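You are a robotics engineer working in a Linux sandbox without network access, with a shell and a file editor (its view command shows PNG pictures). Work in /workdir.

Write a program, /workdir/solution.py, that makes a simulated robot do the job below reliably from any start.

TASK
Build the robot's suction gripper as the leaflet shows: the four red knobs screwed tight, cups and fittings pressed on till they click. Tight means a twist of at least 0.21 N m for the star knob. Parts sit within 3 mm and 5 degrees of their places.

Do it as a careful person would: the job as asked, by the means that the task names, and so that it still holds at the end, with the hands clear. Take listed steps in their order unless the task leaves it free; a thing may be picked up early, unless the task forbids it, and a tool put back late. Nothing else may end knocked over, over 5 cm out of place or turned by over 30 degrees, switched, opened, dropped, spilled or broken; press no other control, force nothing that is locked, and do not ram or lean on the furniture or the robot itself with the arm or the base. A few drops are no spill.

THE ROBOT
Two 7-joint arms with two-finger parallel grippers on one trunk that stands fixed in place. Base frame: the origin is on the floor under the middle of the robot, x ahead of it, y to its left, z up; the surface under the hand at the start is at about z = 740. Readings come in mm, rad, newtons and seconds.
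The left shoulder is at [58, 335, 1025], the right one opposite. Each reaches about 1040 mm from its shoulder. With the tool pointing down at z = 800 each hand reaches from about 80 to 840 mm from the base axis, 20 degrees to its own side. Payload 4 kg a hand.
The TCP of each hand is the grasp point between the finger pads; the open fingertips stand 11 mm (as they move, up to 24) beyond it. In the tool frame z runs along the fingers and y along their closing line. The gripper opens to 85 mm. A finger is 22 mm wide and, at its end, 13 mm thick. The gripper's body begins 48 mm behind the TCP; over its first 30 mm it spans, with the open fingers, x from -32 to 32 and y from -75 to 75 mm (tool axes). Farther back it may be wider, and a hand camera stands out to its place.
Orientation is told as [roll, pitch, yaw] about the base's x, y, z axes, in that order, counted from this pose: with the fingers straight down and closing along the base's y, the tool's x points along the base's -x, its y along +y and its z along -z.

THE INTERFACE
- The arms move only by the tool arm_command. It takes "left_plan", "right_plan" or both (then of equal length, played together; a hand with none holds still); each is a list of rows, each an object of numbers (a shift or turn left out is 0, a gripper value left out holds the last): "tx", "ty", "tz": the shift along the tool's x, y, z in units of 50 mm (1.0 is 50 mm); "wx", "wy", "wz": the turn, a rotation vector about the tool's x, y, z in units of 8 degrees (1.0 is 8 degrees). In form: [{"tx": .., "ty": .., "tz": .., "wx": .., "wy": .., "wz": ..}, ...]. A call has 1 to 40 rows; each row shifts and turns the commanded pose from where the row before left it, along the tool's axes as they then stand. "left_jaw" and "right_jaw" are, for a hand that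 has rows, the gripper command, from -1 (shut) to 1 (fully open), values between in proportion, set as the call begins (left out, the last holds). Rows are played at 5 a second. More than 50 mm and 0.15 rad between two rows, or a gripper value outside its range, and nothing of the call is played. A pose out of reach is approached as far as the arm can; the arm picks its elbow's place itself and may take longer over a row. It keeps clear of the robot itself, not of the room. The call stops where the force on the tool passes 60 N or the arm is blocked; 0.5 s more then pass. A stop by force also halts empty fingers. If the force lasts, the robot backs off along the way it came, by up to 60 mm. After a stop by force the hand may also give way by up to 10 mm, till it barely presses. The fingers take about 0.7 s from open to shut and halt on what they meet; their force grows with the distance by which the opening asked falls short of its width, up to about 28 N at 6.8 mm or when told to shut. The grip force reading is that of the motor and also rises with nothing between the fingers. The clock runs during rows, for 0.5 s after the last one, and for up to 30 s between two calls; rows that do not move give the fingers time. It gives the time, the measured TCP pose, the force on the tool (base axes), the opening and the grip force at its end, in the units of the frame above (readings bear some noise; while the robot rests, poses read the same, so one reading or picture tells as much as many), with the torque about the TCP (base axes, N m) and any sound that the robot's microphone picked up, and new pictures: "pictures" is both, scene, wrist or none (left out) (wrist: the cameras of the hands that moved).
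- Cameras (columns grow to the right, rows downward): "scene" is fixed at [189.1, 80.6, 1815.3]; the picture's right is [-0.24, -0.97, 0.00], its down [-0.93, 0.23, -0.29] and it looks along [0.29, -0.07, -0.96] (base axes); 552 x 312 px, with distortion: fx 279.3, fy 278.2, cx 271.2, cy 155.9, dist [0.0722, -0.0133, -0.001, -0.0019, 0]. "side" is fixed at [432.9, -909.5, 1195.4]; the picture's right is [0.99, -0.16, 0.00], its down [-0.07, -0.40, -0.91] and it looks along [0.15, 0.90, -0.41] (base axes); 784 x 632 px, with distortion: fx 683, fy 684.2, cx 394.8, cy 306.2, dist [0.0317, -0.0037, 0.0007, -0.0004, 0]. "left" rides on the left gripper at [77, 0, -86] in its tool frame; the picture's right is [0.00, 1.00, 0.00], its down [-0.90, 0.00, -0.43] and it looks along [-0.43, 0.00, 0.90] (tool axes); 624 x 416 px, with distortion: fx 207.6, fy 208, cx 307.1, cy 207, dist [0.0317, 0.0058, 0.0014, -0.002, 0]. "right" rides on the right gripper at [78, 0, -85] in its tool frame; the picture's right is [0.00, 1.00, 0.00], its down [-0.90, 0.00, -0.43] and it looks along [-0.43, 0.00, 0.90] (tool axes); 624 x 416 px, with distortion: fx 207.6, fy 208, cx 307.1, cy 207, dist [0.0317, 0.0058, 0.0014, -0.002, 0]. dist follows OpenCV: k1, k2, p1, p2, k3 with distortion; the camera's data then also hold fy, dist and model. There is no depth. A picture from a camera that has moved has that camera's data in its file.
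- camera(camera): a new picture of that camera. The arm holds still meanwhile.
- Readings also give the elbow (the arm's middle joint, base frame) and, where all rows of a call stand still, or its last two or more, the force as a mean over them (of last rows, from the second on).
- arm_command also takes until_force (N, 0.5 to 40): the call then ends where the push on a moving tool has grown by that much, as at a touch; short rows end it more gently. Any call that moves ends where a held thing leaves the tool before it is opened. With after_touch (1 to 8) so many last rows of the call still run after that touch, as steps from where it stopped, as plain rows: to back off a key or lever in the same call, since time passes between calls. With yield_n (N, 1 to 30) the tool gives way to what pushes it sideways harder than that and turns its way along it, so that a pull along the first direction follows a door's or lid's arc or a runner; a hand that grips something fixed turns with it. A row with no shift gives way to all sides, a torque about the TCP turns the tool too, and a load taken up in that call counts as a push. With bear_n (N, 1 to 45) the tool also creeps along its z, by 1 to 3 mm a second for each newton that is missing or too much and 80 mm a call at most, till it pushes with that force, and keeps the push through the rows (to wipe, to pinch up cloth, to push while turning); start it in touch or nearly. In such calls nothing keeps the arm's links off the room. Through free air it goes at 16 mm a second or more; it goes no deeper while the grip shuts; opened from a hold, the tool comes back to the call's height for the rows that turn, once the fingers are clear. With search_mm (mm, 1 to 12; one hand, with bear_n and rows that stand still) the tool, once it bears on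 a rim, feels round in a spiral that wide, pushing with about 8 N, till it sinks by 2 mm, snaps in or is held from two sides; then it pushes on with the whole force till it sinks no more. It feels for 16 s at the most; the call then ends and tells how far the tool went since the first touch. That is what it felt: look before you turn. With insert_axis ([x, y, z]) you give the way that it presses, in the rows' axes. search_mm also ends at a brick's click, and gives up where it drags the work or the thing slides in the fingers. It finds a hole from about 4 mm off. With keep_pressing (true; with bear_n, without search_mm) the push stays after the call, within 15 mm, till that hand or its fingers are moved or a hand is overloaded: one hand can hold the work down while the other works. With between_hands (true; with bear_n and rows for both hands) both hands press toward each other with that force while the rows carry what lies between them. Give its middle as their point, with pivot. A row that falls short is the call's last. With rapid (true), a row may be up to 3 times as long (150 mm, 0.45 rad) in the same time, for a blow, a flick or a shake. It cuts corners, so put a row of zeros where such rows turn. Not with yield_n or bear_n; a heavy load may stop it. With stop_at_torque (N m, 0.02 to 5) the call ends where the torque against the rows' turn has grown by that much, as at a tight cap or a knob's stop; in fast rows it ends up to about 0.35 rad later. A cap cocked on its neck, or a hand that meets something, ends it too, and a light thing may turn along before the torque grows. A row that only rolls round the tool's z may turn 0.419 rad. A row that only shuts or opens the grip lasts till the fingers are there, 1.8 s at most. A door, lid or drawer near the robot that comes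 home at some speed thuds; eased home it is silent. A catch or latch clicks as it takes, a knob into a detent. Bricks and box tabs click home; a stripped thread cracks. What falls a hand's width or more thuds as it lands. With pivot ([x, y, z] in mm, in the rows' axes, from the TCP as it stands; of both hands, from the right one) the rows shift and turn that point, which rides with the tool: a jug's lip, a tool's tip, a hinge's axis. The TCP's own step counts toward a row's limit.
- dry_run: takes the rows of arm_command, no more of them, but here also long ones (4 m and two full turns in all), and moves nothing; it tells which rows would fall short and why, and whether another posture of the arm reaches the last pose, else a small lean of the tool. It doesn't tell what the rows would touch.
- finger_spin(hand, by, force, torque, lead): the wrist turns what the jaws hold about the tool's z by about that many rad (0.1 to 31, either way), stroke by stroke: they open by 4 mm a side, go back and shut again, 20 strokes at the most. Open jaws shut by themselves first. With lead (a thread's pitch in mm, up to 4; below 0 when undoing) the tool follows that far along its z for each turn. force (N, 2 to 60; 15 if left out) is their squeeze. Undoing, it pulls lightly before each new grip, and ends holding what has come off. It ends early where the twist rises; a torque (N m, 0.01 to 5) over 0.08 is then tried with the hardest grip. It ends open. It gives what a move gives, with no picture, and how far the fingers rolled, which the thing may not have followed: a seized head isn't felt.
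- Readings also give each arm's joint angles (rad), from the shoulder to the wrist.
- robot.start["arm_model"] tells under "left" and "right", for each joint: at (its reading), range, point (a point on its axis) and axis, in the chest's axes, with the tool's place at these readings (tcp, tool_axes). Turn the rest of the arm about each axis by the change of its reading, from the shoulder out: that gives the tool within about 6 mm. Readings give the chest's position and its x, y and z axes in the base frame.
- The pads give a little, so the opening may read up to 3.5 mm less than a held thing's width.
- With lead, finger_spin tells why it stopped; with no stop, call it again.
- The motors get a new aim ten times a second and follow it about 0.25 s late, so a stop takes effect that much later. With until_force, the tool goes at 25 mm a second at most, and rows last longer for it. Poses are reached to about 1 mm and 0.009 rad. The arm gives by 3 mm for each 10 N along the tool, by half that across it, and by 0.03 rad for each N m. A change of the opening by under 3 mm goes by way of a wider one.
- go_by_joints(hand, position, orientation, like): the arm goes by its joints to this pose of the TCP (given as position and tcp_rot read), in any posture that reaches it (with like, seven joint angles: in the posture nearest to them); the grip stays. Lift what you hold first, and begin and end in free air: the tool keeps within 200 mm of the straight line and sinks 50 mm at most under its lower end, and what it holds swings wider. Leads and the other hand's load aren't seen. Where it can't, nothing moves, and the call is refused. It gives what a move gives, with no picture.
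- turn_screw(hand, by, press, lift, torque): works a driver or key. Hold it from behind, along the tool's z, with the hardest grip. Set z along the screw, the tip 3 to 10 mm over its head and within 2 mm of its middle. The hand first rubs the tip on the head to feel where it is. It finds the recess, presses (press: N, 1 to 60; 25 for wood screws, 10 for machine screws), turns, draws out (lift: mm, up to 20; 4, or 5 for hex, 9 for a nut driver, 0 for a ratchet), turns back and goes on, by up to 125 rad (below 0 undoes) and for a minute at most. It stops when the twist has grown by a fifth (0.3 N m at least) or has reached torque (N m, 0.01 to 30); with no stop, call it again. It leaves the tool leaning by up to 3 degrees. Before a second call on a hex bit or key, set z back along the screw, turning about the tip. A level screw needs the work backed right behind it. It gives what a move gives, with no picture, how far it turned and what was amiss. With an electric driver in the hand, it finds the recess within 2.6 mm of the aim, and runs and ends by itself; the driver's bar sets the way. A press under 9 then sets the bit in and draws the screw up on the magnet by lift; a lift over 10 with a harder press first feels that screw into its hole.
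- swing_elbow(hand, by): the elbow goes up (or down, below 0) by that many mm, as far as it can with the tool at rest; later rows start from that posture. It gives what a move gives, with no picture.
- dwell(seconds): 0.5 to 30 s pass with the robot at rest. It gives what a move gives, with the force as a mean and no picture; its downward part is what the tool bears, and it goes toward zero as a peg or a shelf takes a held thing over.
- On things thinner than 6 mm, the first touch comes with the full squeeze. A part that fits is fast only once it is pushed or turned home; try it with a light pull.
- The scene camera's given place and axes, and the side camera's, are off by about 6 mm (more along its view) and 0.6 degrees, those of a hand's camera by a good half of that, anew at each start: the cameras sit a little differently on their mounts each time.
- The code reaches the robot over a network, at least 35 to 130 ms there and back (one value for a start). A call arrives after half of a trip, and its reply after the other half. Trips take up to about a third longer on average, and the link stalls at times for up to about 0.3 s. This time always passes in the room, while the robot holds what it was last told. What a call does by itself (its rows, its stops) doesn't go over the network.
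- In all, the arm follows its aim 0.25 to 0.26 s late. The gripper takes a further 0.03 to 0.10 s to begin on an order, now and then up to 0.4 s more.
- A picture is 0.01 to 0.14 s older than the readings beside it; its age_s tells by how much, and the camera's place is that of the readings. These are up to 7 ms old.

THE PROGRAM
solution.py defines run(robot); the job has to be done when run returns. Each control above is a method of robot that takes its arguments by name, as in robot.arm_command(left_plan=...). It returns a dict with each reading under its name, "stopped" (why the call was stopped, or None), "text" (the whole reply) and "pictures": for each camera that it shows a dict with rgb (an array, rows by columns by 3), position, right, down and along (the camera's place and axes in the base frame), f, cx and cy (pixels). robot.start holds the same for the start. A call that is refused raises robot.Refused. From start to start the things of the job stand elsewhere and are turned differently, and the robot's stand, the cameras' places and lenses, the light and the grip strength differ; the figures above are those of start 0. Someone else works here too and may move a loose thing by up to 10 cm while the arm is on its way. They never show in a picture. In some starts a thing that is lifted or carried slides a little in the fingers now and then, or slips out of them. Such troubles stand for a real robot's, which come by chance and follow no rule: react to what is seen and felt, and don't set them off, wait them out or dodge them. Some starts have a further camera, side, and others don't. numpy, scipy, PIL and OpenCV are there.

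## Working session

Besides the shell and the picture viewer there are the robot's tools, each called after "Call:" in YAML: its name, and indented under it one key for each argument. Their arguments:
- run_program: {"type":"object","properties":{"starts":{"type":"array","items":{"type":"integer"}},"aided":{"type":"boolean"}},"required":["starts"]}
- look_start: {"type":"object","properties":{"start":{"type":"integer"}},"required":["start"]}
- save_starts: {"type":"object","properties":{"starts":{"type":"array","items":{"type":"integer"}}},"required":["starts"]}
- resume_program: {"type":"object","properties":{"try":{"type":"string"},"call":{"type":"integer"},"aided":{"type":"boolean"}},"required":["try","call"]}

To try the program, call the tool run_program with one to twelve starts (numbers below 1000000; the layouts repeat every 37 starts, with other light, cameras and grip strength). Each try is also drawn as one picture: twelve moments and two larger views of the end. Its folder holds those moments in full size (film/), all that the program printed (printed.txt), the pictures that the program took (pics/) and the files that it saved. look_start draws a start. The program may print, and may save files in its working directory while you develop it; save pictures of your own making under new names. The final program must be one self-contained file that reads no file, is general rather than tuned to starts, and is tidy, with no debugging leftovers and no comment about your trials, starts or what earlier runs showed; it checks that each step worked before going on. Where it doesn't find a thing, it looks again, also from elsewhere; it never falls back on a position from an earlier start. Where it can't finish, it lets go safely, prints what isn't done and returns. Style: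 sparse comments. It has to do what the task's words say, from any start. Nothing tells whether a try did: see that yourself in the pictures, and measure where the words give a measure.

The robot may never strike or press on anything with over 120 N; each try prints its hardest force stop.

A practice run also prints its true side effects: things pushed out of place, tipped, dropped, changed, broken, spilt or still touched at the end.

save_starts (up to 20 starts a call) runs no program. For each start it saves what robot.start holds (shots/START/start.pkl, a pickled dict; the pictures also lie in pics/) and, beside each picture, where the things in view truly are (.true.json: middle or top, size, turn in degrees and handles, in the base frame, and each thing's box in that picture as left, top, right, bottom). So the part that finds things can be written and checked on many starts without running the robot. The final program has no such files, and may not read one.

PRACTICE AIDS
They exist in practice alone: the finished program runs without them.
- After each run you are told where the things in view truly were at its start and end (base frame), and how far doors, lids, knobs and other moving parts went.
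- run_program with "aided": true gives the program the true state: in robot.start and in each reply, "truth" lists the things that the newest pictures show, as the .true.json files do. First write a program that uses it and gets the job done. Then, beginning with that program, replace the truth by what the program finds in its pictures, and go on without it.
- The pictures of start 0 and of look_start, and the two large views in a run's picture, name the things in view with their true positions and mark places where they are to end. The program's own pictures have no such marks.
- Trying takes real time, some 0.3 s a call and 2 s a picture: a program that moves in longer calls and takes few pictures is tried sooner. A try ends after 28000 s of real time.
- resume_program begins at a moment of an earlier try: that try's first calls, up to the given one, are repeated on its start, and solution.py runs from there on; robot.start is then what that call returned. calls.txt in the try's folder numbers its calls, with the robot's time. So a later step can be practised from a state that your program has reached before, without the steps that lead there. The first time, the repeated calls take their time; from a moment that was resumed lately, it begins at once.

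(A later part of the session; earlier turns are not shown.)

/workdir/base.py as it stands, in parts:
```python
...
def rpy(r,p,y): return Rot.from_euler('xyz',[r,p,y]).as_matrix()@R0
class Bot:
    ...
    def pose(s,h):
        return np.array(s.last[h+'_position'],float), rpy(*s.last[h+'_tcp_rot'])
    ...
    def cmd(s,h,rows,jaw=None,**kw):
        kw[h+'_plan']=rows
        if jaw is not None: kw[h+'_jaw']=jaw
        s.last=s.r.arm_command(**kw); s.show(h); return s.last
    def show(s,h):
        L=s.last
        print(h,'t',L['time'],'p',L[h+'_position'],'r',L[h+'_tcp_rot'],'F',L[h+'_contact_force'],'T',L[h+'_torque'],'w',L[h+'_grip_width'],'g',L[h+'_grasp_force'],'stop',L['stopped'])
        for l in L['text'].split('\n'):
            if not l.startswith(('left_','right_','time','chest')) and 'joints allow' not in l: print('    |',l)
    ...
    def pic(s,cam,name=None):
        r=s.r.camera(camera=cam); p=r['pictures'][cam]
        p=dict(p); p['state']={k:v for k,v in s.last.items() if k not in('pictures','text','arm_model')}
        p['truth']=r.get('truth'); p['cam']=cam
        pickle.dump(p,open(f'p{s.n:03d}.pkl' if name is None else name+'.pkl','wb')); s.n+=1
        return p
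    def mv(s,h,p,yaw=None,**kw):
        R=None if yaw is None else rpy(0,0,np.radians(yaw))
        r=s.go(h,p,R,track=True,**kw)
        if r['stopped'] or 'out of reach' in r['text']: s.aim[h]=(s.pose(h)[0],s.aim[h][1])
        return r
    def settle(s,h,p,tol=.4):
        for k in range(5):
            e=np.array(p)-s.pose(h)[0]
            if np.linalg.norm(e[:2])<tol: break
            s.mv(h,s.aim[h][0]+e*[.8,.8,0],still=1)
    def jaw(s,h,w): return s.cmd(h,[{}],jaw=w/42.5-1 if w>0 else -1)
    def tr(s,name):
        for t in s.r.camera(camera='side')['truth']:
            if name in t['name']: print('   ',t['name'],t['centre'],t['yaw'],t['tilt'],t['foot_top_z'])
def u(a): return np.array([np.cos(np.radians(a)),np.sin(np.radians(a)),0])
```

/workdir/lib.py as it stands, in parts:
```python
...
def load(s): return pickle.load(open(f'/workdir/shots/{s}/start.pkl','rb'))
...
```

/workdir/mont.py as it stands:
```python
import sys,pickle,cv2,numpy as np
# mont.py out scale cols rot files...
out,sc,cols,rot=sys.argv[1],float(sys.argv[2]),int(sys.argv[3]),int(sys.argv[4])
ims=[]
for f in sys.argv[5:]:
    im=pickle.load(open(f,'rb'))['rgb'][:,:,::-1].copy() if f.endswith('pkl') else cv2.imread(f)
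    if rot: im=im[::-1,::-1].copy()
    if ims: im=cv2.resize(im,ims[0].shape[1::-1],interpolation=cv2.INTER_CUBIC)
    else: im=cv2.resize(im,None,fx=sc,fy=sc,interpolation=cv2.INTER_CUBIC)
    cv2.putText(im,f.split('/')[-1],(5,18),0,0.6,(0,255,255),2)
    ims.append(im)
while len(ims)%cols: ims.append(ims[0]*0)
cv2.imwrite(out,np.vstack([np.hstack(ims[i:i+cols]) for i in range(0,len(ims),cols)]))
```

View /workdir/v/a.png

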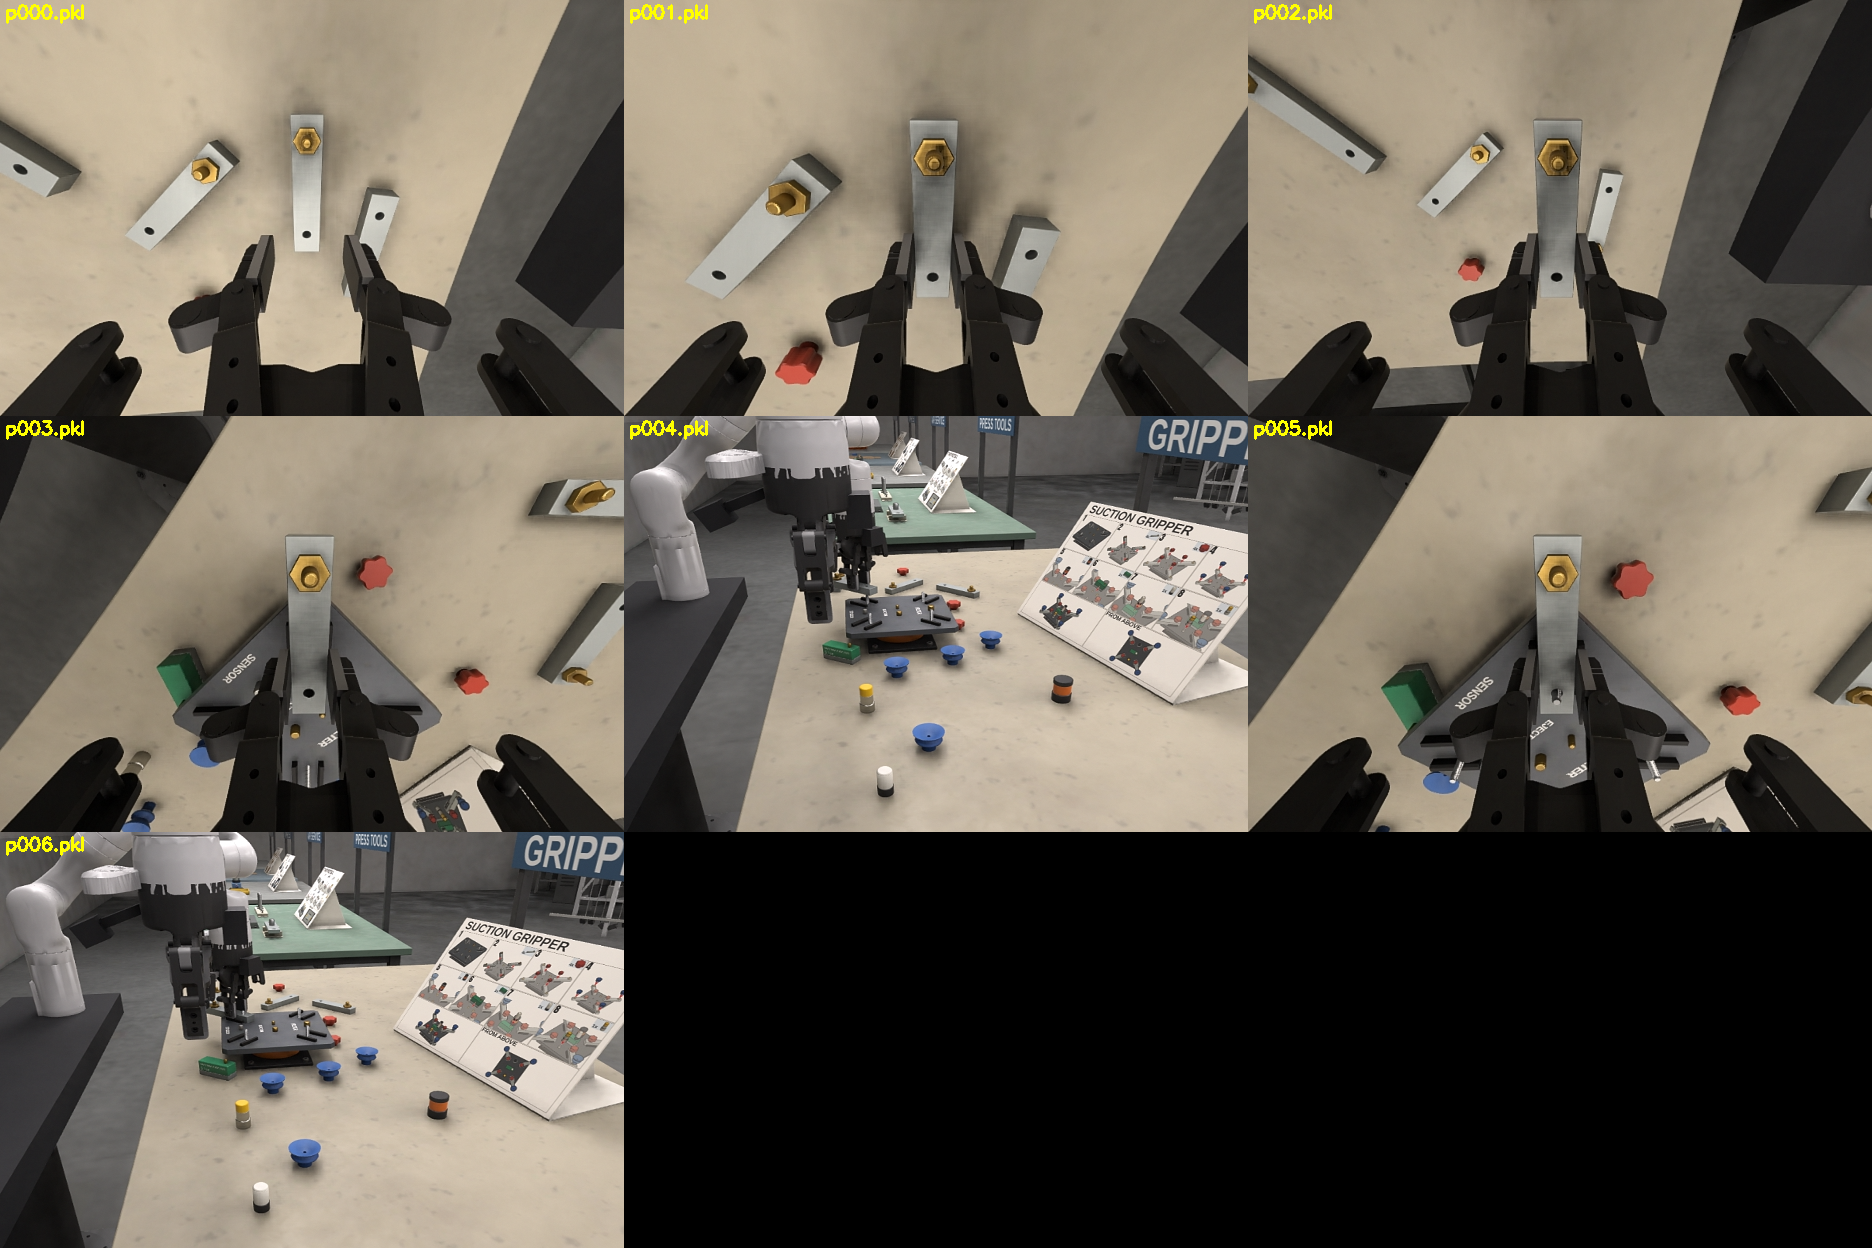

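```bash
cd /workdir; cat base.py > solution.py; cat >> solution.py <<'EOF'
def run(robot):
    b=Bot(robot); h='left'; H=np.array([509.,0,0]); Z=np.array([0,0,1.])
    b.jaw(h,40); b.mv(h,b.aim[h][0]+70*Z)
    g=np.array([561,421.5,0])
    b.mv(h,g+900*Z,-8); b.mv(h,g+800*Z); b.settle(h,g)
    b.mv(h,g+771*Z,step=15,still=1); b.jaw(h,0); b.pic(h)
    b.mv(h,g+890*Z); b.pic(h); b.tr('knob')
    t=H+(75)*u(135)
    b.mv(h,t+890*Z,60); b.mv(h,t+862*Z,still=1); b.settle(h,t); b.pic(h);  b.tr('knob')
    b.mv(h,b.aim[h][0]-20*Z,step=2,until_force=4); b.pic(h);  b.tr('knob')
    for k in range(4):
        b.last=robot.finger_spin(hand=h,by=20,force=20,torque=0.3,lead=1.0); b.show(h); b.tr('knob'); b.pic(h)
        print(b.last['text'][-600:])
        if b.last['stopped']: break
EOF
```

```text
(no output)
```

Call:
resume_program:
  try: "006_start0"
  call: 27
  aided: true

```text
start 0: the program ran to its end; ended at 70 s after 26 calls; force stops 0; side effects: grip knob2 on the floor; picture: runs/007_start0/film.png
truly, at the start (base frame, mm): gripper boom middle [399.0, 351.0, 755.0], turned 82.0 degrees; gripper boom middle [451.0, 294.0, 755.0], turned -91.0 degrees; gripper boom middle [552.0, 300.0, 755.0], turned -139.0 degrees; gripper boom middle [669.0, 246.0, 755.0], turned -48.0 degrees; star knob middle [459.0, 135.0, 750.0], turned -123.0 degrees; bellows cup middle [510.0, -376.0, 755.0], turned 62.0 degrees; star knob middle [623.0, 20.0, 750.0], turned -128.0 degrees; bellows cup middle [490.0, -166.0, 755.0], turned -5.0 degrees; star knob middle [561.0, 422.0, 750.0], turned -8.0 degrees; bellows cup middle [664.0, -78.0, 755.0], turned -81.0 degrees; star knob middle [639.0, 138.0, 750.0], turned 114.0 degrees; bellows cup middle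 [586.0, -134.0, 755.0], turned 2.0 degrees; vacuum filter middle [718.0, -283.0, 761.0], turned -155.0 degrees; vacuum ejector middle [405.0, -87.0, 760.0], turned -37.0 degrees; exhaust silencer middle [451.0, -454.0, 759.0], turned 62.0 degrees; panel sensor middle [440.0, -269.0, 763.0], turned -15.0 degrees
truly, at the end (base frame, mm): gripper boom middle [399.0, 351.0, 755.0], turned 82.0 degrees; gripper boom middle [431.0, 78.0, 815.0], turned 135.0 degrees; gripper boom middle [552.0, 300.0, 755.0], turned -139.0 degrees; gripper boom middle [669.0, 246.0, 755.0], turned -48.0 degrees; star knob middle [459.0, 135.0, 750.0], turned -123.0 degrees; bellows cup middle [510.0, -376.0, 755.0], turned 62.0 degrees; star knob middle [623.0, 20.0, 750.0], turned -128.0 degrees; bellows cup middle [490.0, -166.0, 755.0], turned -5.0 degrees; bellows cup middle [664.0, -78.0, 755.0], turned -81.0 degrees; star knob middle [639.0, 138.0, 750.0], turned 114.0 degrees; bellows cup middle [586.0, -134.0, 755.0], turned 2.0 degrees; vacuum filter middle [718.0, -283.0, 761.0], turned -155.0 degrees; vacuum ejector middle [405.0, -87.0, 760.0], turned -37.0 degrees; exhaust silencer middle [451.0, -454.0, 759.0], turned 62.0 degrees; panel sensor middle [440.0, -269.0, 763.0], turned -15.0 degrees
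 stop None
       err [2.633 0.667 0.8  ] [ 0.003 -0.004 -0.001]
left t 46.1 p [458.2, 53.1, 862.7] r [0.002, -0.001, 1.044] F [-0.7, 0.1, -0.2] T [-0.02, 0.01, 0.01] w 28.1 g 27.7 stop None
       err [2.233 0.067 0.7  ] [ 0.002  0.001 -0.003]
left t 47.0 p [455.6, 52.9, 862.8] r [0.002, -0.001, 1.044] F [-0.7, -0.2, 0.2] T [0.0, -0.02, 0.07] w 28.1 g 28.2 stop None
       err [ 1.419 -0.079  0.8  ] [ 0.002  0.001 -0.003]
    star knob [459.0, 135.0, 750.0] -123.0 0 [740.0, 760.0]
    star knob [623.0, 20.0, 750.0] -128.0 0 [740.0, 760.0]
    star knob [455.0, 52.0, 842.0] 60.0 1 [832.0, 852.0]
    star knob [639.0, 138.0, 750.0] 114.0 0 [740.0, 760.0]
left t 49.0 p [453.6, 53.1, 854.4] r [0.004, -0.001, 1.042] F [-0.5, 0.7, -0.4] T [-0.02, 0.02, -0.01] w 28.1 g 27.9 stop stopped in row 6 (left hand): the force on the tool changed by as much as was asked; the commanded pose now lies on the row's line, as far along as the tool got
    | stopped in row 6 (left hand): the force on the tool changed by as much as was asked; the commanded pose now lies on the row's line, as far along as the tool got
       err [-0.581  0.121 12.4  ] [ 0.003  0.003 -0.005]
    star knob [459.0, 135.0, 750.0] -123.0 0 [740.0, 760.0]
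    star knob [623.0, 20.0, 750.0] -128.0 0 [740.0, 760.0]
    star knob [453.0, 52.0, 834.0] 60.0 1 [824.0, 844.0]
    star knob [639.0, 138.0, 750.0] 114.0 0 [740.0, 760.0]
left t 69.9 p [454.5, 52.4, 852.2] r [0.003, -0.004, 2.087] F [0.3, -0.1, 0.2] T [-0.02, -0.04, 0.0] w 0.1 g 18.9 stop the grip shut on nothing
    | heard: thud, thud, thud
    | fingers rolled: 2.094
    | strokes: 2
    | stopped: the grip shut on nothing
    star knob [459.0, 135.0, 750.0] -123.0 0 [740.0, 760.0]
    star knob [623.0, 20.0, 750.0] -128.0 0 [740.0, 760.0]
    star knob [111.0, 2112.0, 14.0] -89.0 90 [-5.0, 33.0]
    star knob [639.0, 138.0, 750.0] 114.0 0 [740.0, 760.0]
641, -0.239, 1.651, 0.183, 0.876, 0.284]
left_elbow: [286.9, 221.3, 1365.2]
right_position: [402.6, -401.6, 999.0]
right_tcp_rot: [0.0, 0.0, 0.0]
right_contact_force: [-0.3, 0.2, 0.0]
right_mean force: [0.12, -0.05, -0.09]
right_torque: [-0.02, 0.0, 0.02]
right_grip_width: 85.3
right_grasp_force: 0.1
right_joint angles: [-1.004, 0.286, -0.997, 1.827, 0.262, 1.169, 3.063]
right_elbow: [114.8, -431.2, 1428.2]
chest position: [0.0, 0.0, 1024.7]
chest axes: [[1.0, 0.0, 0.0], [0.0, 1.0, 0.0], [0.0, 0.0, 1.0]]
heard: thud, thud, thud
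fingers rolled: 2.094
strokes: 2
stopped: the grip shut on nothing
```

```bash
cd /workdir; R=$(ls -d runs/* | tail -1); echo $R; grep -v '750.0\]' $R/printed.txt | cut -c1-350 ;  python3 mont.py v/a.png 1 3 0 $R/p*.pkl
```

```text
runs/007_start0
left t 28.6 p [444.5, 65.0, 831.2] r [0.0, -0.002, -0.782] F [-0.4, 0.7, 1.3] T [0.02, 0.01, 0.01] w 40.3 g 0.1 stop None
left t 29.8 p [445.7, 64.9, 901.2] r [0.0, -0.004, -0.782] F [0.2, -0.2, -0.2] T [-0.03, 0.02, 0.0] w 40.3 g 0.1 stop None
       err [ 1.2 -0.1  0. ] [-0.001 -0.001 -0.   ]
left t 32.3 p [562.9, 421.0, 898.7] r [-0.004, 0.002, -0.141] F [0.1, -0.6, 0.7] T [0.0, 0.01, 0.0] w 40.3 g 0.1 stop None
       err [ 1.9 -0.5 -1.3] [-0.004  0.003 -0.001]
left t 33.5 p [562.3, 419.7, 800.1] r [0.002, 0.004, -0.142] F [0.0, -0.6, 0.7] T [0.01, 0.01, -0.01] w 40.3 g 0.0 stop None
       err [ 1.3 -1.8  0.1] [ 0.003  0.004 -0.002]
left t 34.7 p [561.5, 421.8, 800.5] r [0.002, 0.002, -0.142] F [0.3, -0.1, 0.5] T [0.01, 0.02, -0.01] w 40.3 g 0.2 stop None
       err [ 1.54 -1.14  0.5 ] [ 0.002  0.002 -0.002]
left t 35.7 p [561.6, 421.8, 800.5] r [0.002, 0.002, -0.142] F [-0.1, -0.1, 0.1] T [-0.02, 0.04, -0.02] w 40.3 g 0.1 stop None
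       err [ 2.04 -0.9   0.5 ] [ 0.002  0.002 -0.002]
left t 36.7 p [560.2, 421.7, 800.4] r [0.002, 0.002, -0.142] F [-0.5, 0.3, -0.1] T [0.03, -0.02, 0.01] w 40.3 g 0.0 stop None
       err [ 1.12 -0.76  0.4 ] [ 0.002  0.002 -0.002]
left t 37.6 p [560.3, 421.6, 800.3] r [0.002, 0.002, -0.142] F [0.0, 0.3, -0.6] T [0.02, -0.04, -0.01] w 40.3 g 0.0 stop None
       err [ 0.58 -0.7   0.3 ] [ 0.002  0.002 -0.002]
left t 38.8 p [561.5, 421.4, 800.0] r [0.002, 0.002, -0.142] F [0.6, -0.2, -0.3] T [0.0, 0.0, 0.0] w 40.3 g 0.0 stop None
       err [ 1.22 -0.82  0.  ] [ 0.002  0.002 -0.002]
left t 40.0 p [561.3, 419.7, 770.6] r [0.002, 0.002, -0.142] F [-0.4, 0.3, 0.3] T [0.01, 0.0, 0.03] w 40.3 g 0.0 stop None
       err [ 0.3 -1.8 -0.4] [ 0.002  0.002 -0.002]
left t 41.0 p [561.5, 420.2, 770.5] r [0.002, 0.002, -0.142] F [0.0, 0.2, 0.4] T [0.04, 0.04, 0.0] w 28.1 g 28.1 stop None
left t 42.3 p [560.6, 420.8, 888.8] r [0.002, 0.002, -0.142] F [-0.2, 0.1, -0.7] T [-0.02, -0.03, -0.01] w 28.1 g 27.8 stop None
       err [-0.4 -0.7 -1.2] [ 0.002  0.002 -0.002]
    star knob [560.0, 421.0, 868.0] -8.0 1 [858.0, 878.0]
left t 45.1 p [458.6, 53.7, 890.8] r [-0.002, -0.005, 1.046] F [0.5, -0.4, -0.2] T [-0.04, 0.01, 0.0] w 28.1 g 28.0 stop None
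       err [2.633 0.667 0.8  ] [ 0.003 -0.004 -0.001]
left t 46.1 p [458.2, 53.1, 862.7] r [0.002, -0.001, 1.044] F [-0.7, 0.1, -0.2] T [-0.02, 0.01, 0.01] w 28.1 g 27.7 stop None
       err [2.233 0.067 0.7  ] [ 0.002  0.001 -0.003]
left t 47.0 p [455.6, 52.9, 862.8] r [0.002, -0.001, 1.044] F [-0.7, -0.2, 0.2] T [0.0, -0.02, 0.07] w 28.1 g 28.2 stop None
       err [ 1.419 -0.079  0.8  ] [ 0.002  0.001 -0.003]
    star knob [455.0, 52.0, 842.0] 60.0 1 [832.0, 852.0]
left t 49.0 p [453.6, 53.1, 854.4] r [0.004, -0.001, 1.042] F [-0.5, 0.7, -0.4] T [-0.02, 0.02, -0.01] w 28.1 g 27.9 stop stopped in row 6 (left hand): the force on the tool changed by as much as was asked; the commanded pose now lies on the row's line, as far along as the tool got
    | stopped in row 6 (left hand): the force on the tool changed by as much as was asked; the commanded pose now lies on the row's line, as far along as the tool got
       err [-0.581  0.121 12.4  ] [ 0.003  0.003 -0.005]
    star knob [453.0, 52.0, 834.0] 60.0 1 [824.0, 844.0]
left t 69.9 p [454.5, 52.4, 852.2] r [0.003, -0.004, 2.087] F [0.3, -0.1, 0.2] T [-0.02, -0.04, 0.0] w 0.1 g 18.9 stop the grip shut on nothing
    | heard: thud, thud, thud
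    | fingers rolled: 2.094
    | strokes: 2
    | stopped: the grip shut on nothing
    star knob [111.0, 2112.0, 14.0] -89.0 90 [-5.0, 33.0]
641, -0.239, 1.651, 0.183, 0.876, 0.284]
left_elbow: [286.9, 221.3, 1365.2]
right_position: [402.6, -401.6, 999.0]
right_tcp_rot: [0.0, 0.0, 0.0]
right_contact_force: [-0.3, 0.2, 0.0]
right_mean force: [0.12, -0.05, -0.09]
right_torque: [-0.02, 0.0, 0.02]
right_grip_width: 85.3
right_grasp_force: 0.1
right_joint angles: [-1.004, 0.286, -0.997, 1.827, 0.262, 1.169, 3.063]
right_elbow: [114.8, -431.2, 1428.2]
chest position: [0.0, 0.0, 1024.7]
chest axes: [[1.0, 0.0, 0.0], [0.0, 1.0, 0.0], [0.0, 0.0, 1.0]]
heard: thud, thud, thud
fingers rolled: 2.094
strokes: 2
stopped: the grip shut on nothing
```

View /workdir/v/a.png

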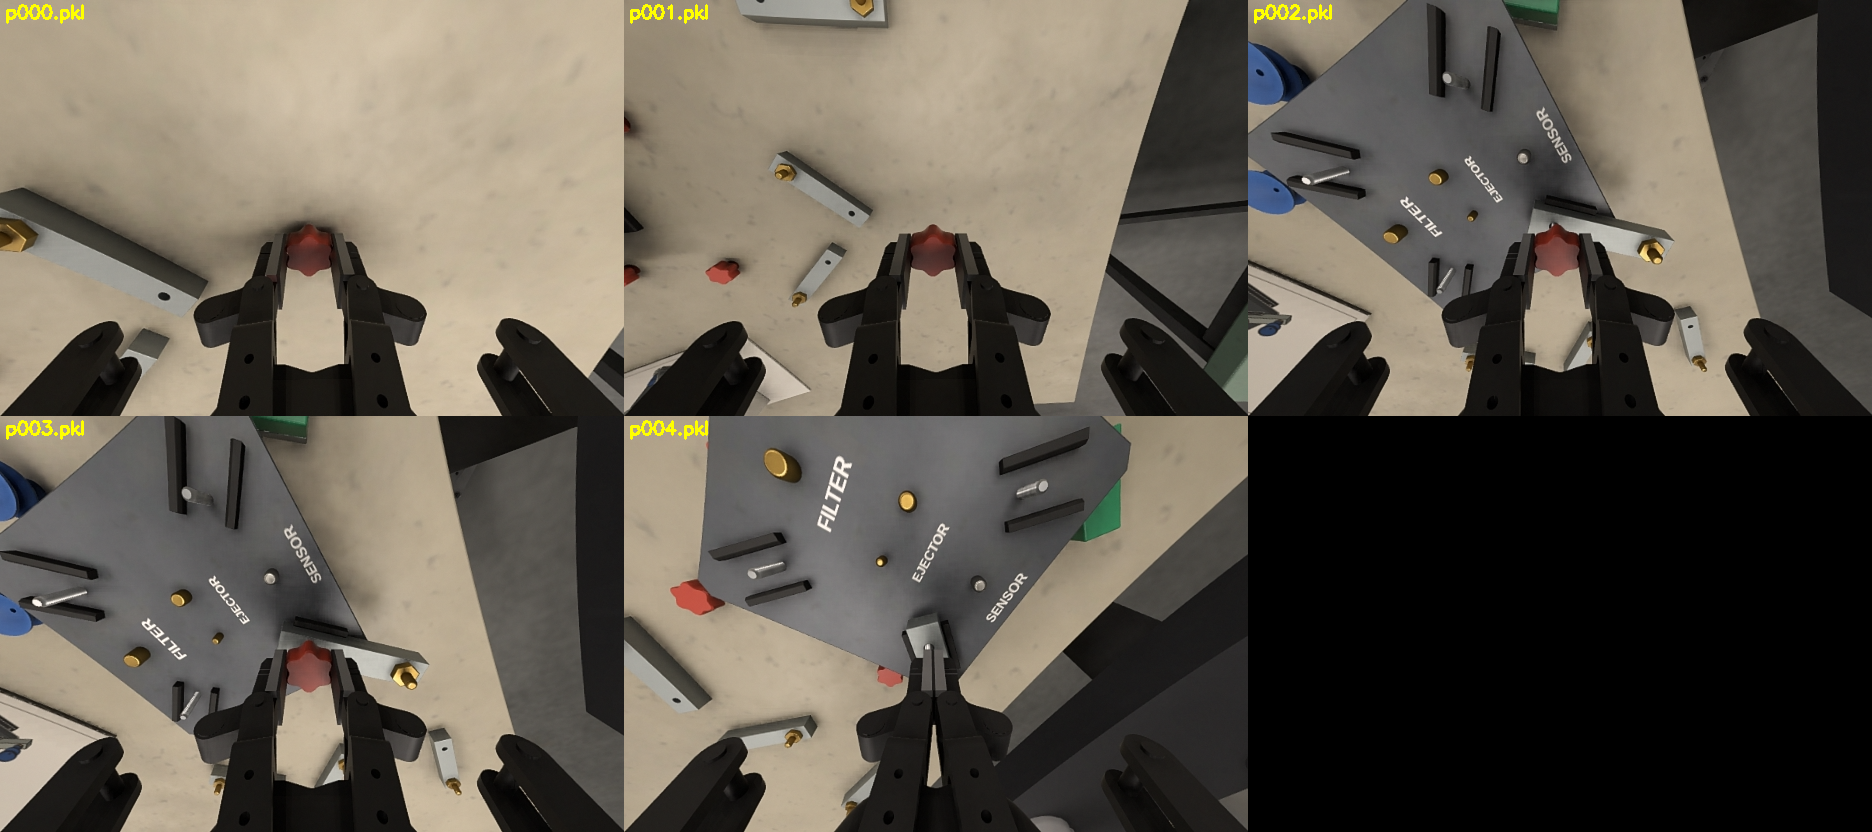

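```bash
cd /workdir; cat base.py > solution.py; cat >> solution.py <<'EOF'
def run(robot):
    b=Bot(robot); h='left'; Z=np.array([0,0,1.])
    b.mv('right',[400,-400,1000],0)
    rng=np.random.default_rng(0); log=[]
    def mv(tag,p,yaw=None,**kw):
        b.mv(h,p,yaw,**kw); log.append((tag,b.pose(h)[0]-p,b.last['left_joint angles'],b.last['time'],Rot.from_matrix(b.pose(h)[1]@b.aim[h][1].T).as_rotvec()))
    for k in range(12):
        p=np.array([510,0,940])+rng.uniform(-1,1,3)*[110,110,0]; y=rng.uniform(0,180)
        mv('fast',p,y)
        mv('still',p,still=5)
        mv('down10 slow',p-10*Z,step=2)
        mv('down2',p-12*Z,step=2)
        mv('down2b',p-14*Z,step=2)
        mv('down5 .5',p-19*Z,step=.5)
        mv('down20 10',p-39*Z,step=10)
        mv('down5 uf',p-44*Z,step=1,until_force=5)
        mv('up5',p-39*Z,step=1)
        mv('down5',p-44*Z,step=1)
    pickle.dump(log,open('log.pkl','wb'))
EOF
```

```text
(no output)
```

Call:
run_program:
  starts: [0]
  aided: true

```text
start 0: the program ran to its end; ended at 190 s after 121 calls; force stops 0; side effects: none; picture: runs/008_start0/film.png
truly, at the start (base frame, mm): gripper boom middle [399.0, 351.0, 755.0], turned 82.0 degrees; gripper boom middle [451.0, 294.0, 755.0], turned -91.0 degrees; gripper boom middle [552.0, 300.0, 755.0], turned -139.0 degrees; gripper boom middle [669.0, 246.0, 755.0], turned -48.0 degrees; star knob middle [459.0, 135.0, 750.0], turned -123.0 degrees; bellows cup middle [510.0, -376.0, 755.0], turned 62.0 degrees; star knob middle [623.0, 20.0, 750.0], turned -128.0 degrees; bellows cup middle [490.0, -166.0, 755.0], turned -5.0 degrees; star knob middle [561.0, 422.0, 750.0], turned -8.0 degrees; bellows cup middle [664.0, -78.0, 755.0], turned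 -81.0 degrees; star knob middle [639.0, 138.0, 750.0], turned 114.0 degrees; bellows cup middle [586.0, -134.0, 755.0], turned 2.0 degrees; vacuum filter middle [718.0, -283.0, 761.0], turned -155.0 degrees; vacuum ejector middle [405.0, -87.0, 760.0], turned -37.0 degrees; exhaust silencer middle [451.0, -454.0, 759.0], turned 62.0 degrees; panel sensor middle [440.0, -269.0, 763.0], turned -15.0 degrees
truly, at the end (base frame, mm): gripper boom middle [399.0, 351.0, 755.0], turned 82.0 degrees; gripper boom middle [451.0, 294.0, 755.0], turned -91.0 degrees; gripper boom middle [552.0, 300.0, 755.0], turned -139.0 degrees; gripper boom middle [669.0, 246.0, 755.0], turned -48.0 degrees; star knob middle [459.0, 135.0, 750.0], turned -123.0 degrees; bellows cup middle [510.0, -376.0, 755.0], turned 62.0 degrees; star knob middle [623.0, 20.0, 750.0], turned -128.0 degrees; bellows cup middle [490.0, -166.0, 755.0], turned -5.0 degrees; star knob middle [561.0, 422.0, 750.0], turned -8.0 degrees; bellows cup middle [664.0, -78.0, 755.0], turned -81.0 degrees; star knob middle [639.0, 138.0, 750.0], turned 114.0 degrees; bellows cup middle [586.0, -134.0, 755.0], turned 2.0 degrees; vacuum filter middle [718.0, -283.0, 761.0], turned -155.0 degrees; vacuum ejector middle [405.0, -87.0, 760.0], turned -37.0 degrees; exhaust silencer middle [451.0, -454.0, 759.0], turned 62.0 degrees; panel sensor middle [440.0, -269.0, 763.0], turned -15.0 degrees
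 1.063] F [1.0, -0.5, -0.5] T [-0.02, -0.03, -0.01] w 85.2 g 0.1 stop None
       err [-0.037 -0.311 -2.1  ] [-0.001  0.003  0.001]
left t 171.7 p [525.6, -39.3, 893.2] r [0.002, 0.002, 1.063] F [0.0, -0.1, -1.1] T [0.02, 0.01, 0.04] w 85.2 g 0.1 stop None
       err [-0.137 -0.111 -2.8  ] [-0.001  0.003  0.001]
left t 173.3 p [525.3, -37.8, 898.3] r [0.002, 0.002, 1.063] F [0.0, 0.7, 0.1] T [0.02, -0.02, 0.0] w 85.2 g 0.1 stop None
       err [-0.437  1.389 -2.7  ] [-0.001  0.003  0.001]
left t 174.9 p [525.0, -39.2, 893.9] r [0.002, 0.002, 1.063] F [0.1, -0.1, -0.3] T [-0.02, 0.04, 0.01] w 85.2 g 0.0 stop None
       err [-0.737 -0.011 -2.1  ] [-0.001  0.003  0.001]
left t 176.9 p [485.6, 87.1, 935.9] r [-0.002, 0.006, 1.962] F [-1.1, 0.2, -0.4] T [-0.07, 0.0, 0.01] w 85.2 g 0.1 stop None
       err [-0.556  1.24  -4.1  ] [-0.005 -0.004  0.004]
left t 178.7 p [484.9, 86.8, 935.9] r [-0.002, 0.003, 1.958] F [0.6, 0.0, -0.4] T [-0.01, -0.01, -0.02] w 85.2 g 0.0 stop None
       err [-1.256  0.94  -4.1  ] [-0.002 -0.003  0.   ]
left t 180.3 p [486.1, 85.5, 926.1] r [-0.002, 0.003, 1.958] F [-1.1, 0.8, -0.6] T [0.03, -0.01, 0.0] w 85.2 g 0.1 stop None
       err [-0.056 -0.36  -3.9  ] [-0.002 -0.003  0.   ]
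left t 181.1 p [486.1, 85.4, 926.0] r [-0.002, 0.003, 1.958] F [-1.1, 0.1, -0.3] T [-0.02, -0.02, 0.03] w 85.2 g 0.0 stop None
       err [-0.056 -0.46  -2.   ] [-0.002 -0.003  0.   ]
left t 181.9 p [486.0, 85.3, 923.7] r [-0.002, 0.003, 1.958] F [0.2, 0.2, 0.0] T [0.03, -0.04, 0.0] w 85.2 g 0.0 stop None
       err [-0.156 -0.56  -2.3  ] [-0.002 -0.003  0.   ]
left t 184.4 p [486.8, 86.9, 919.4] r [-0.002, 0.003, 1.958] F [-1.0, -0.8, 0.1] T [-0.02, 0.04, -0.01] w 85.2 g 0.0 stop None
       err [ 0.644  1.04  -1.6  ] [-0.002 -0.003  0.   ]
left t 185.4 p [485.6, 86.2, 898.7] r [-0.002, 0.003, 1.958] F [-0.2, 0.5, -0.5] T [-0.02, -0.03, 0.01] w 85.2 g 0.0 stop None
       err [-0.556  0.34  -2.3  ] [-0.002 -0.003  0.   ]
left t 187.0 p [486.5, 86.0, 893.2] r [-0.002, 0.003, 1.958] F [-0.1, 0.2, 0.2] T [0.01, -0.03, 0.0] w 85.2 g 0.1 stop None
       err [ 0.344  0.14  -2.8  ] [-0.002 -0.003  0.   ]
left t 188.6 p [486.5, 85.8, 899.2] r [-0.002, 0.005, 1.958] F [-0.2, -0.1, -0.1] T [0.04, 0.03, 0.0] w 85.2 g 0.0 stop None
       err [ 0.344 -0.06  -1.8  ] [-0.004 -0.004  0.   ]
left t 190.2 p [486.4, 85.7, 895.0] r [-0.002, 0.003, 1.958] F [0.3, -1.0, -0.2] T [0.0, 0.0, 0.01] w 85.2 g 0.0 stop None
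       err [ 0.244 -0.16  -1.   ] [-0.002 -0.003  0.   ]
```

```bash
cd /workdir; R=$(ls -d runs/* | tail -1); python3 - <<EOF
import pickle,numpy as np
np.set_printoptions(suppress=True,precision=2,linewidth=200)
L=pickle.load(open('$R/log.pkl','rb'))
E=np.array([l[1] for l in L]).reshape(12,10,3);W=np.array([l[4] for l in L]).reshape(12,10,3)*1000
for j in range(10): print(L[j][0].ljust(12),'rms',np.sqrt((E[:,j]**2).mean(0)),'delta',np.sqrt(((E[:,j]-E[:,j-1])**2).mean(0)),'rot',np.sqrt((W[:,j]**2).mean(0)))
for l in L[:40]: print(l[0].ljust(12),l[1],l[2],l[4]*1000)
EOF
```

```text
fast         rms [0.87 1.1  1.89] delta [0.85 1.15 1.36] rot [3.48 3.26 2.49]
still        rms [0.97 0.96 1.91] delta [0.34 0.4  0.46] rot [2.29 2.63 2.55]
down10 slow  rms [0.81 0.56 2.11] delta [0.92 0.88 0.78] rot [2.11 2.84 2.36]
down2        rms [0.48 0.75 1.78] delta [0.42 0.42 0.91] rot [2.7  2.49 2.55]
down2b       rms [0.64 0.58 1.75] delta [0.32 0.68 0.6 ] rot [2.29 2.69 2.55]
down5 .5     rms [0.55 0.77 2.07] delta [0.58 0.77 0.78] rot [2.49 2.51 2.62]
down20 10    rms [0.82 0.56 2.48] delta [0.96 0.85 0.68] rot [2.35 2.66 2.3 ]
down5 uf     rms [0.68 0.56 1.95] delta [0.58 0.63 1.23] rot [2.44 2.49 2.2 ]
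up5          rms [0.54 0.6  1.93] delta [0.91 0.71 0.85] rot [2.68 2.7  2.46]
down5        rms [0.53 0.48 1.74] delta [0.83 0.64 0.56] rot [2.41 2.71 2.26]
fast         [ 0.37  0.15 -1.1 ] [0.419, 0.904, -0.656, 0.937, 0.504, 1.443, 2.152] [6.63 7.35 0.05]
still        [0.67 1.05 0.1 ] [0.414, 0.901, -0.66, 0.942, 0.503, 1.438, 2.152] [1.79 4.1  0.07]
down10 slow  [-0.83  0.05  0.4 ] [0.414, 0.906, -0.656, 0.965, 0.506, 1.414, 2.143] [1.79 4.1  0.07]
down2        [-0.53  0.75 -0.8 ] [0.41, 0.908, -0.656, 0.972, 0.508, 1.405, 2.143] [3.79 4.2  0.07]
down2b       [-0.53  0.55  0.1 ] [0.41, 0.908, -0.656, 0.976, 0.508, 1.401, 2.142] [1.79 4.1  0.07]
down5 .5     [0.17 0.55 0.2 ] [0.41, 0.915, -0.654, 0.981, 0.51, 1.391, 2.142] [1.79 4.1  0.07]
down20 10    [-1.03  0.35  0.8 ] [0.407, 0.929, -0.648, 1.019, 0.518, 1.344, 2.128] [3.79 4.2  0.07]
down5 uf     [-0.53  0.35 -0.3 ] [0.405, 0.934, -0.646, 1.028, 0.52, 1.33, 2.126] [1.79 4.1  0.07]
up5          [0.97 0.05 0.3 ] [0.407, 0.932, -0.648, 1.012, 0.518, 1.346, 2.131] [1.79 4.1  0.07]
down5        [ 0.17  0.35 -0.3 ] [0.405, 0.935, -0.646, 1.023, 0.52, 1.333, 2.128] [3.79 4.2  0.07]
fast         [-1.32 -1.01  0.2 ] [0.347, 0.707, -0.162, 1.185, 0.106, 1.253, 0.346] [-5.08 -1.8   0.21]
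still        [-1.42 -0.91  0.  ] [0.347, 0.707, -0.162, 1.185, 0.108, 1.253, 0.349] [-3.76 -3.29 -3.78]
down10 slow  [-0.82  0.19 -1.1 ] [0.346, 0.716, -0.161, 1.204, 0.11, 1.225, 0.349] [-3.76 -3.29 -3.78]
down2        [-0.72  0.39 -1.9 ] [0.346, 0.719, -0.161, 1.208, 0.11, 1.218, 0.349] [-5.08 -1.79 -3.79]
down2b       [-1.12  0.49 -0.9 ] [0.346, 0.719, -0.161, 1.211, 0.11, 1.216, 0.347] [-5.08 -1.79 -3.79]
down5 .5     [-0.22  0.39 -0.5 ] [0.346, 0.726, -0.161, 1.215, 0.112, 1.206, 0.347] [-5.08 -1.79 -3.79]
down20 10    [ 0.58  1.19 -0.6 ] [0.344, 0.745, -0.159, 1.244, 0.115, 1.157, 0.347] [-3.57 -0.47 -3.78]
down5 uf     [-0.02  0.89 -1.3 ] [0.344, 0.75, -0.159, 1.253, 0.115, 1.141, 0.346] [-5.08 -1.79 -3.79]
up5          [-0.32 -0.41 -1.3 ] [0.346, 0.745, -0.159, 1.248, 0.115, 1.152, 0.344] [-3.76 -3.29 -3.78]
down5        [ 0.78  0.99 -1.3 ] [0.344, 0.752, -0.159, 1.251, 0.115, 1.145, 0.346] [-3.57 -0.47 -3.78]
fast         [ 1.    1.18 -0.9 ] [0.049, 0.702, -0.756, 1.396, 0.489, 1.236, 2.288] [ 2.    0.01 -3.6 ]
still        [ 0.7   0.78 -1.1 ] [0.052, 0.702, -0.756, 1.395, 0.487, 1.237, 2.286] [1.98 2.02 0.39]
down10 slow  [ 0.1   0.48 -1.1 ] [0.054, 0.712, -0.75, 1.414, 0.496, 1.213, 2.278] [1.98 2.02 0.39]
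down2        [ 0.2   0.28 -1.8 ] [0.054, 0.714, -0.749, 1.417, 0.497, 1.208, 2.276] [1.98 2.02 0.39]
down2b       [ 0.3   0.18 -1.8 ] [0.054, 0.716, -0.747, 1.421, 0.499, 1.201, 2.274] [1.98 2.02 0.39]
down5 .5     [-0.4  -0.22 -1.4 ] [0.056, 0.721, -0.745, 1.428, 0.503, 1.19, 2.269] [1.98 2.02 0.39]
down20 10    [-1.4   1.08 -2.2 ] [0.058, 0.742, -0.731, 1.464, 0.522, 1.14, 2.253] [ 2.98  2.02 -1.61]
down5 uf     [-0.9   0.28 -2.4 ] [0.061, 0.749, -0.728, 1.468, 0.525, 1.127, 2.25] [1.98 2.02 0.39]
up5          [-0.1   0.48 -1.9 ] [0.059, 0.744, -0.731, 1.459, 0.522, 1.141, 2.255] [1.98 2.02 0.39]
down5        [ 0.1   0.28 -2.3 ] [0.061, 0.75, -0.728, 1.466, 0.525, 1.129, 2.25] [1.98 2.02 0.39]
fast         [ 0.27 -1.19 -1.4 ] [0.597, 1.115, -0.525, 0.4, 0.468, 1.674, 1.796] [-1.05  1.7  -1.84]
still        [ 0.67 -0.69 -1.6 ] [0.595, 1.112, -0.525, 0.407, 0.468, 1.669, 1.798] [-1.71 -1.05 -3.84]
down10 slow  [ 0.27 -0.69 -1.9 ] [0.585, 1.108, -0.525, 0.452, 0.466, 1.632, 1.785] [-1.7  -1.05 -1.84]
down2        [-0.03 -0.89 -1.6 ] [0.585, 1.11, -0.525, 0.457, 0.466, 1.627, 1.784] [-2.75  0.66 -3.84]
down2b       [-0.13 -0.59 -0.7 ] [0.583, 1.108, -0.525, 0.463, 0.466, 1.623, 1.782] [-1.05  1.71 -3.84]
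down5 .5     [-0.03  1.01 -1.1 ] [0.574, 1.105, -0.527, 0.492, 0.464, 1.6, 1.778] [-1.71 -1.05 -3.84]
down20 10    [-1.33  0.01 -2.4 ] [0.565, 1.11, -0.525, 0.557, 0.464, 1.539, 1.759] [ 0.    0.   -1.84]
down5 uf     [-1.33  0.21 -1.9 ] [0.562, 1.11, -0.525, 0.569, 0.464, 1.525, 1.758] [-1.7  -1.05 -1.84]
up5          [-0.23 -0.09 -1.8 ] [0.565, 1.112, -0.524, 0.548, 0.464, 1.543, 1.763] [-1.71 -1.05 -3.84]
down5        [-0.03 -0.09 -1.8 ] [0.564, 1.115, -0.524, 0.557, 0.464, 1.532, 1.761] [-1.05  1.7  -1.84]
```

```bash
cd /workdir; cat > m3.py <<'EOF'
from cal0 import *
from base import rpy
import glob
for h in('left','right'):
    P=[pickle.load(open(f,'rb')) for f in sorted(glob.glob('runs/00[45]_start0/p0*.pkl'))]
    P=[p for p in P if p['cam']==h]
    T=np.array([p['state'][h+'_position'] for p in P]);Rt=np.array([rpy(*p['state'][h+'_tcp_rot']) for p in P])
    C=np.array([p['position'] for p in P]);Rc=np.array([np.array([p['right'],p['down'],p['along']]).T for p in P])
    r=least_squares(lambda x:(C-T-Rt@x[:3]-x[3:]).ravel(),np.zeros(6)); print(h,r.x,r.fun.reshape(-1,3).std(0))
    M0=Rt[0].T@Rc[0]
    f=lambda x:Rot.from_matrix(Rot.from_rotvec(x[:3]).as_matrix()@Rt@M0@Rot.from_rotvec(x[3:]).as_matrix()@Rc.transpose(0,2,1)).as_rotvec().ravel()*1000
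    r=least_squares(f,np.zeros(6)); print('  rot',r.x*1000,r.fun.reshape(-1,3).std(0))
for s in range(8):
    d=load(s)
    for h in('left','right'):
        p=d['pictures'][h];R=rpy(*d[h+'_tcp_rot'])
        m=d['arm_model'][h]
        print(s,h,R.T@(p['position']-d[h+'_position']),R.T@p['along'],p['f'],p['cx'],p['cy'],p['dist'],np.array(m['tcp'])+d['chest position']-d[h+'_position'])
EOF
python3 m3.py
```

```text
left [ 76.78   -0.035 -57.651  -1.128   0.088  28.363] [0.151 0.174 0.161]
  rot [-0.062 -0.192  5.999  0.315 -2.338  4.643] [0.488 0.63  0.515]
right [ 78.445  -0.017 -69.675   0.273  -0.148  15.007] [0.169 0.169 0.189]
  rot [ -0.033  -0.255 -81.2     0.107  35.366 -73.661] [0.523 0.553 0.513]
0 left [ 78.    0.4 -85.9] [-0.431  0.     0.902] 207.6 307.1 207.0 [ 0.032  0.006  0.001 -0.002  0.   ] [-0.1  0.2 -0.2]
0 right [ 78.3   0.  -84.5] [-0.431 -0.     0.903] 207.6 307.1 207.0 [ 0.032  0.006  0.001 -0.002  0.   ] [-0.1  0.2 -0.2]
1 left [ 76.4   1.6 -86.1] [-0.43   0.001  0.903] 207.6 307.1 207.0 [ 0.032  0.006  0.001 -0.002  0.   ] [ 0.   0.3 -0.1]
1 right [ 77.3  -0.4 -85.2] [-0.43   0.001  0.903] 207.6 307.1 207.0 [ 0.032  0.006  0.001 -0.002  0.   ] [-0.2  0.2 -0.2]
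2 left [ 76.5     0.828 -86.102] [-0.431  0.001  0.902] 207.6 307.1 207.0 [ 0.032  0.006  0.001 -0.002  0.   ] [ 0.2 -0.1  0.1]
2 right [ 77.   -0.3 -85.2] [-0.431  0.     0.902] 207.6 307.1 207.0 [ 0.032  0.006  0.001 -0.002  0.   ] [ 0.2 -0.1 -0.1]
3 left [ 78.    0.4 -86. ] [-0.43   0.001  0.903] 207.6 307.1 207.0 [ 0.032  0.006  0.001 -0.002  0.   ] [ 0.2 -0.1  0. ]
3 right [ 76.3  -0.5 -85.5] [-0.431  0.001  0.902] 207.6 307.1 207.0 [ 0.032  0.006  0.001 -0.002  0.   ] [ 0.2 -0.4  0.2]
4 left [ 78.   -0.3 -86.1] [-0.432 -0.     0.902] 207.6 307.1 207.0 [ 0.032  0.006  0.001 -0.002  0.   ] [ 0.1  0.2 -0.1]
4 right [ 76.329   0.047 -85.553] [-0.431  0.001  0.902] 207.6 307.1 207.0 [ 0.032  0.006  0.001 -0.002  0.   ] [ 0.3  0.4 -0.1]
5 left [ 77.8   0.7 -85.8] [-0.43   0.     0.903] 207.6 307.1 207.0 [ 0.032  0.006  0.001 -0.002  0.   ] [ 0.2 -0.4 -0.2]
5 right [ 76.5  -0.5 -85.4] [-0.43  -0.     0.903] 207.6 307.1 207.0 [ 0.032  0.006  0.001 -0.002  0.   ] [ 0.2 -0.4 -0.2]
6 left [ 76.6   1.3 -86.3] [-0.43  -0.001  0.903] 207.6 307.1 207.0 [ 0.032  0.006  0.001 -0.002  0.   ] [-0.4  0.2  0.1]
6 right [ 77.   -0.1 -85.6] [-0.431 -0.     0.903] 207.6 307.1 207.0 [ 0.032  0.006  0.001 -0.002  0.   ] [0.  0.1 0.2]
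7 left [ 76.1  -1.6 -86. ] [-0.431  0.     0.902] 207.6 307.1 207.0 [ 0.032  0.006  0.001 -0.002  0.   ] [ 0.  -0.2 -0.1]
7 right [ 76.53    0.77  -84.852] [-0.43  -0.001  0.903] 207.6 307.1 207.0 [ 0.032  0.006  0.001 -0.002  0.   ] [-0.1  0.1 -0.3]
```

```bash
cd /workdir; cat runs/007_start0/calls.txt | tail -32 | tr '\n' ';'; cat >> base.py <<'EOF'
def center(b,h,t,z0,z1):
    Z=np.array([0,0,1.]);es=[]
    for z in np.linspace(z0,z1,4):
        p=t*[1,1,0]+z*Z
        b.mv(h,p,step=1.5); es.append(b.pose(h)[0]-p)
        if len(es)==3:
            e=np.mean(es,0); b.aim[h]=(b.aim[h][0]+e,b.aim[h][1]); print('bias',e)
def tr(b,name,near=(510,0),r=200):
    for t in b.last.get('truth') or []:
        if name in t['name'] and np.hypot(t['centre'][0]-near[0],t['centre'][1]-near[1])<r and t['foot_top_z'][0]>745: print('  ##',t['name'],t['centre'],t['yaw'],t['tilt'],t['foot_top_z'])
EOF
cat base.py > solution.py; cat >> solution.py <<'EOF'
def run(robot):
    b=Bot(robot); h='left'; H=np.array([510.,-.2,0]); Z=np.array([0,0,1.])
    t=H+(75)*u(135)+[.6,.6,0]
    center(b,h,t,866,857); tr(b,'knob')
    b.mv(h,b.aim[h][0]-10*Z,step=1,until_force=3); tr(b,'knob')
    b.cmd(h,[{}]*3,bear_n=8); tr(b,'knob')
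    b.cmd(h,[{}]*3,bear_n=10,search_mm=4); tr(b,'knob')
    for k in range(4):
        b.cmd(h,[{'wz':1.0}]*5,bear_n=8); tr(b,'knob')
    b.cmd(h,[{'tz':-.01}]*8,until_force=6); tr(b,'knob')
    b.pic(h)
EOF
```

```text
22 22.8 s camera;23 25.8 s arm_command;24 25.8 s camera;25 25.9 s camera;26 26.0 s camera;27 27.2 s arm_command;28 28.6 s arm_command;29 29.8 s arm_command;30 32.3 s arm_command;31 33.5 s arm_command;32 34.7 s arm_command;33 35.7 s arm_command;34 36.7 s arm_command;35 37.6 s arm_command;36 38.8 s arm_command;37 40.0 s arm_command;38 41.0 s arm_command;39 41.0 s camera;40 42.3 s arm_command;41 42.4 s camera;42 42.5 s camera;43 45.1 s arm_command;44 46.1 s arm_command;45 47.0 s arm_command;46 47.1 s camera;47 47.2 s camera;48 49.0 s arm_command;49 49.1 s camera;50 49.2 s camera;51 69.9 s finger_spin;52 70.0 s camera;53 70.1 s camera;
```

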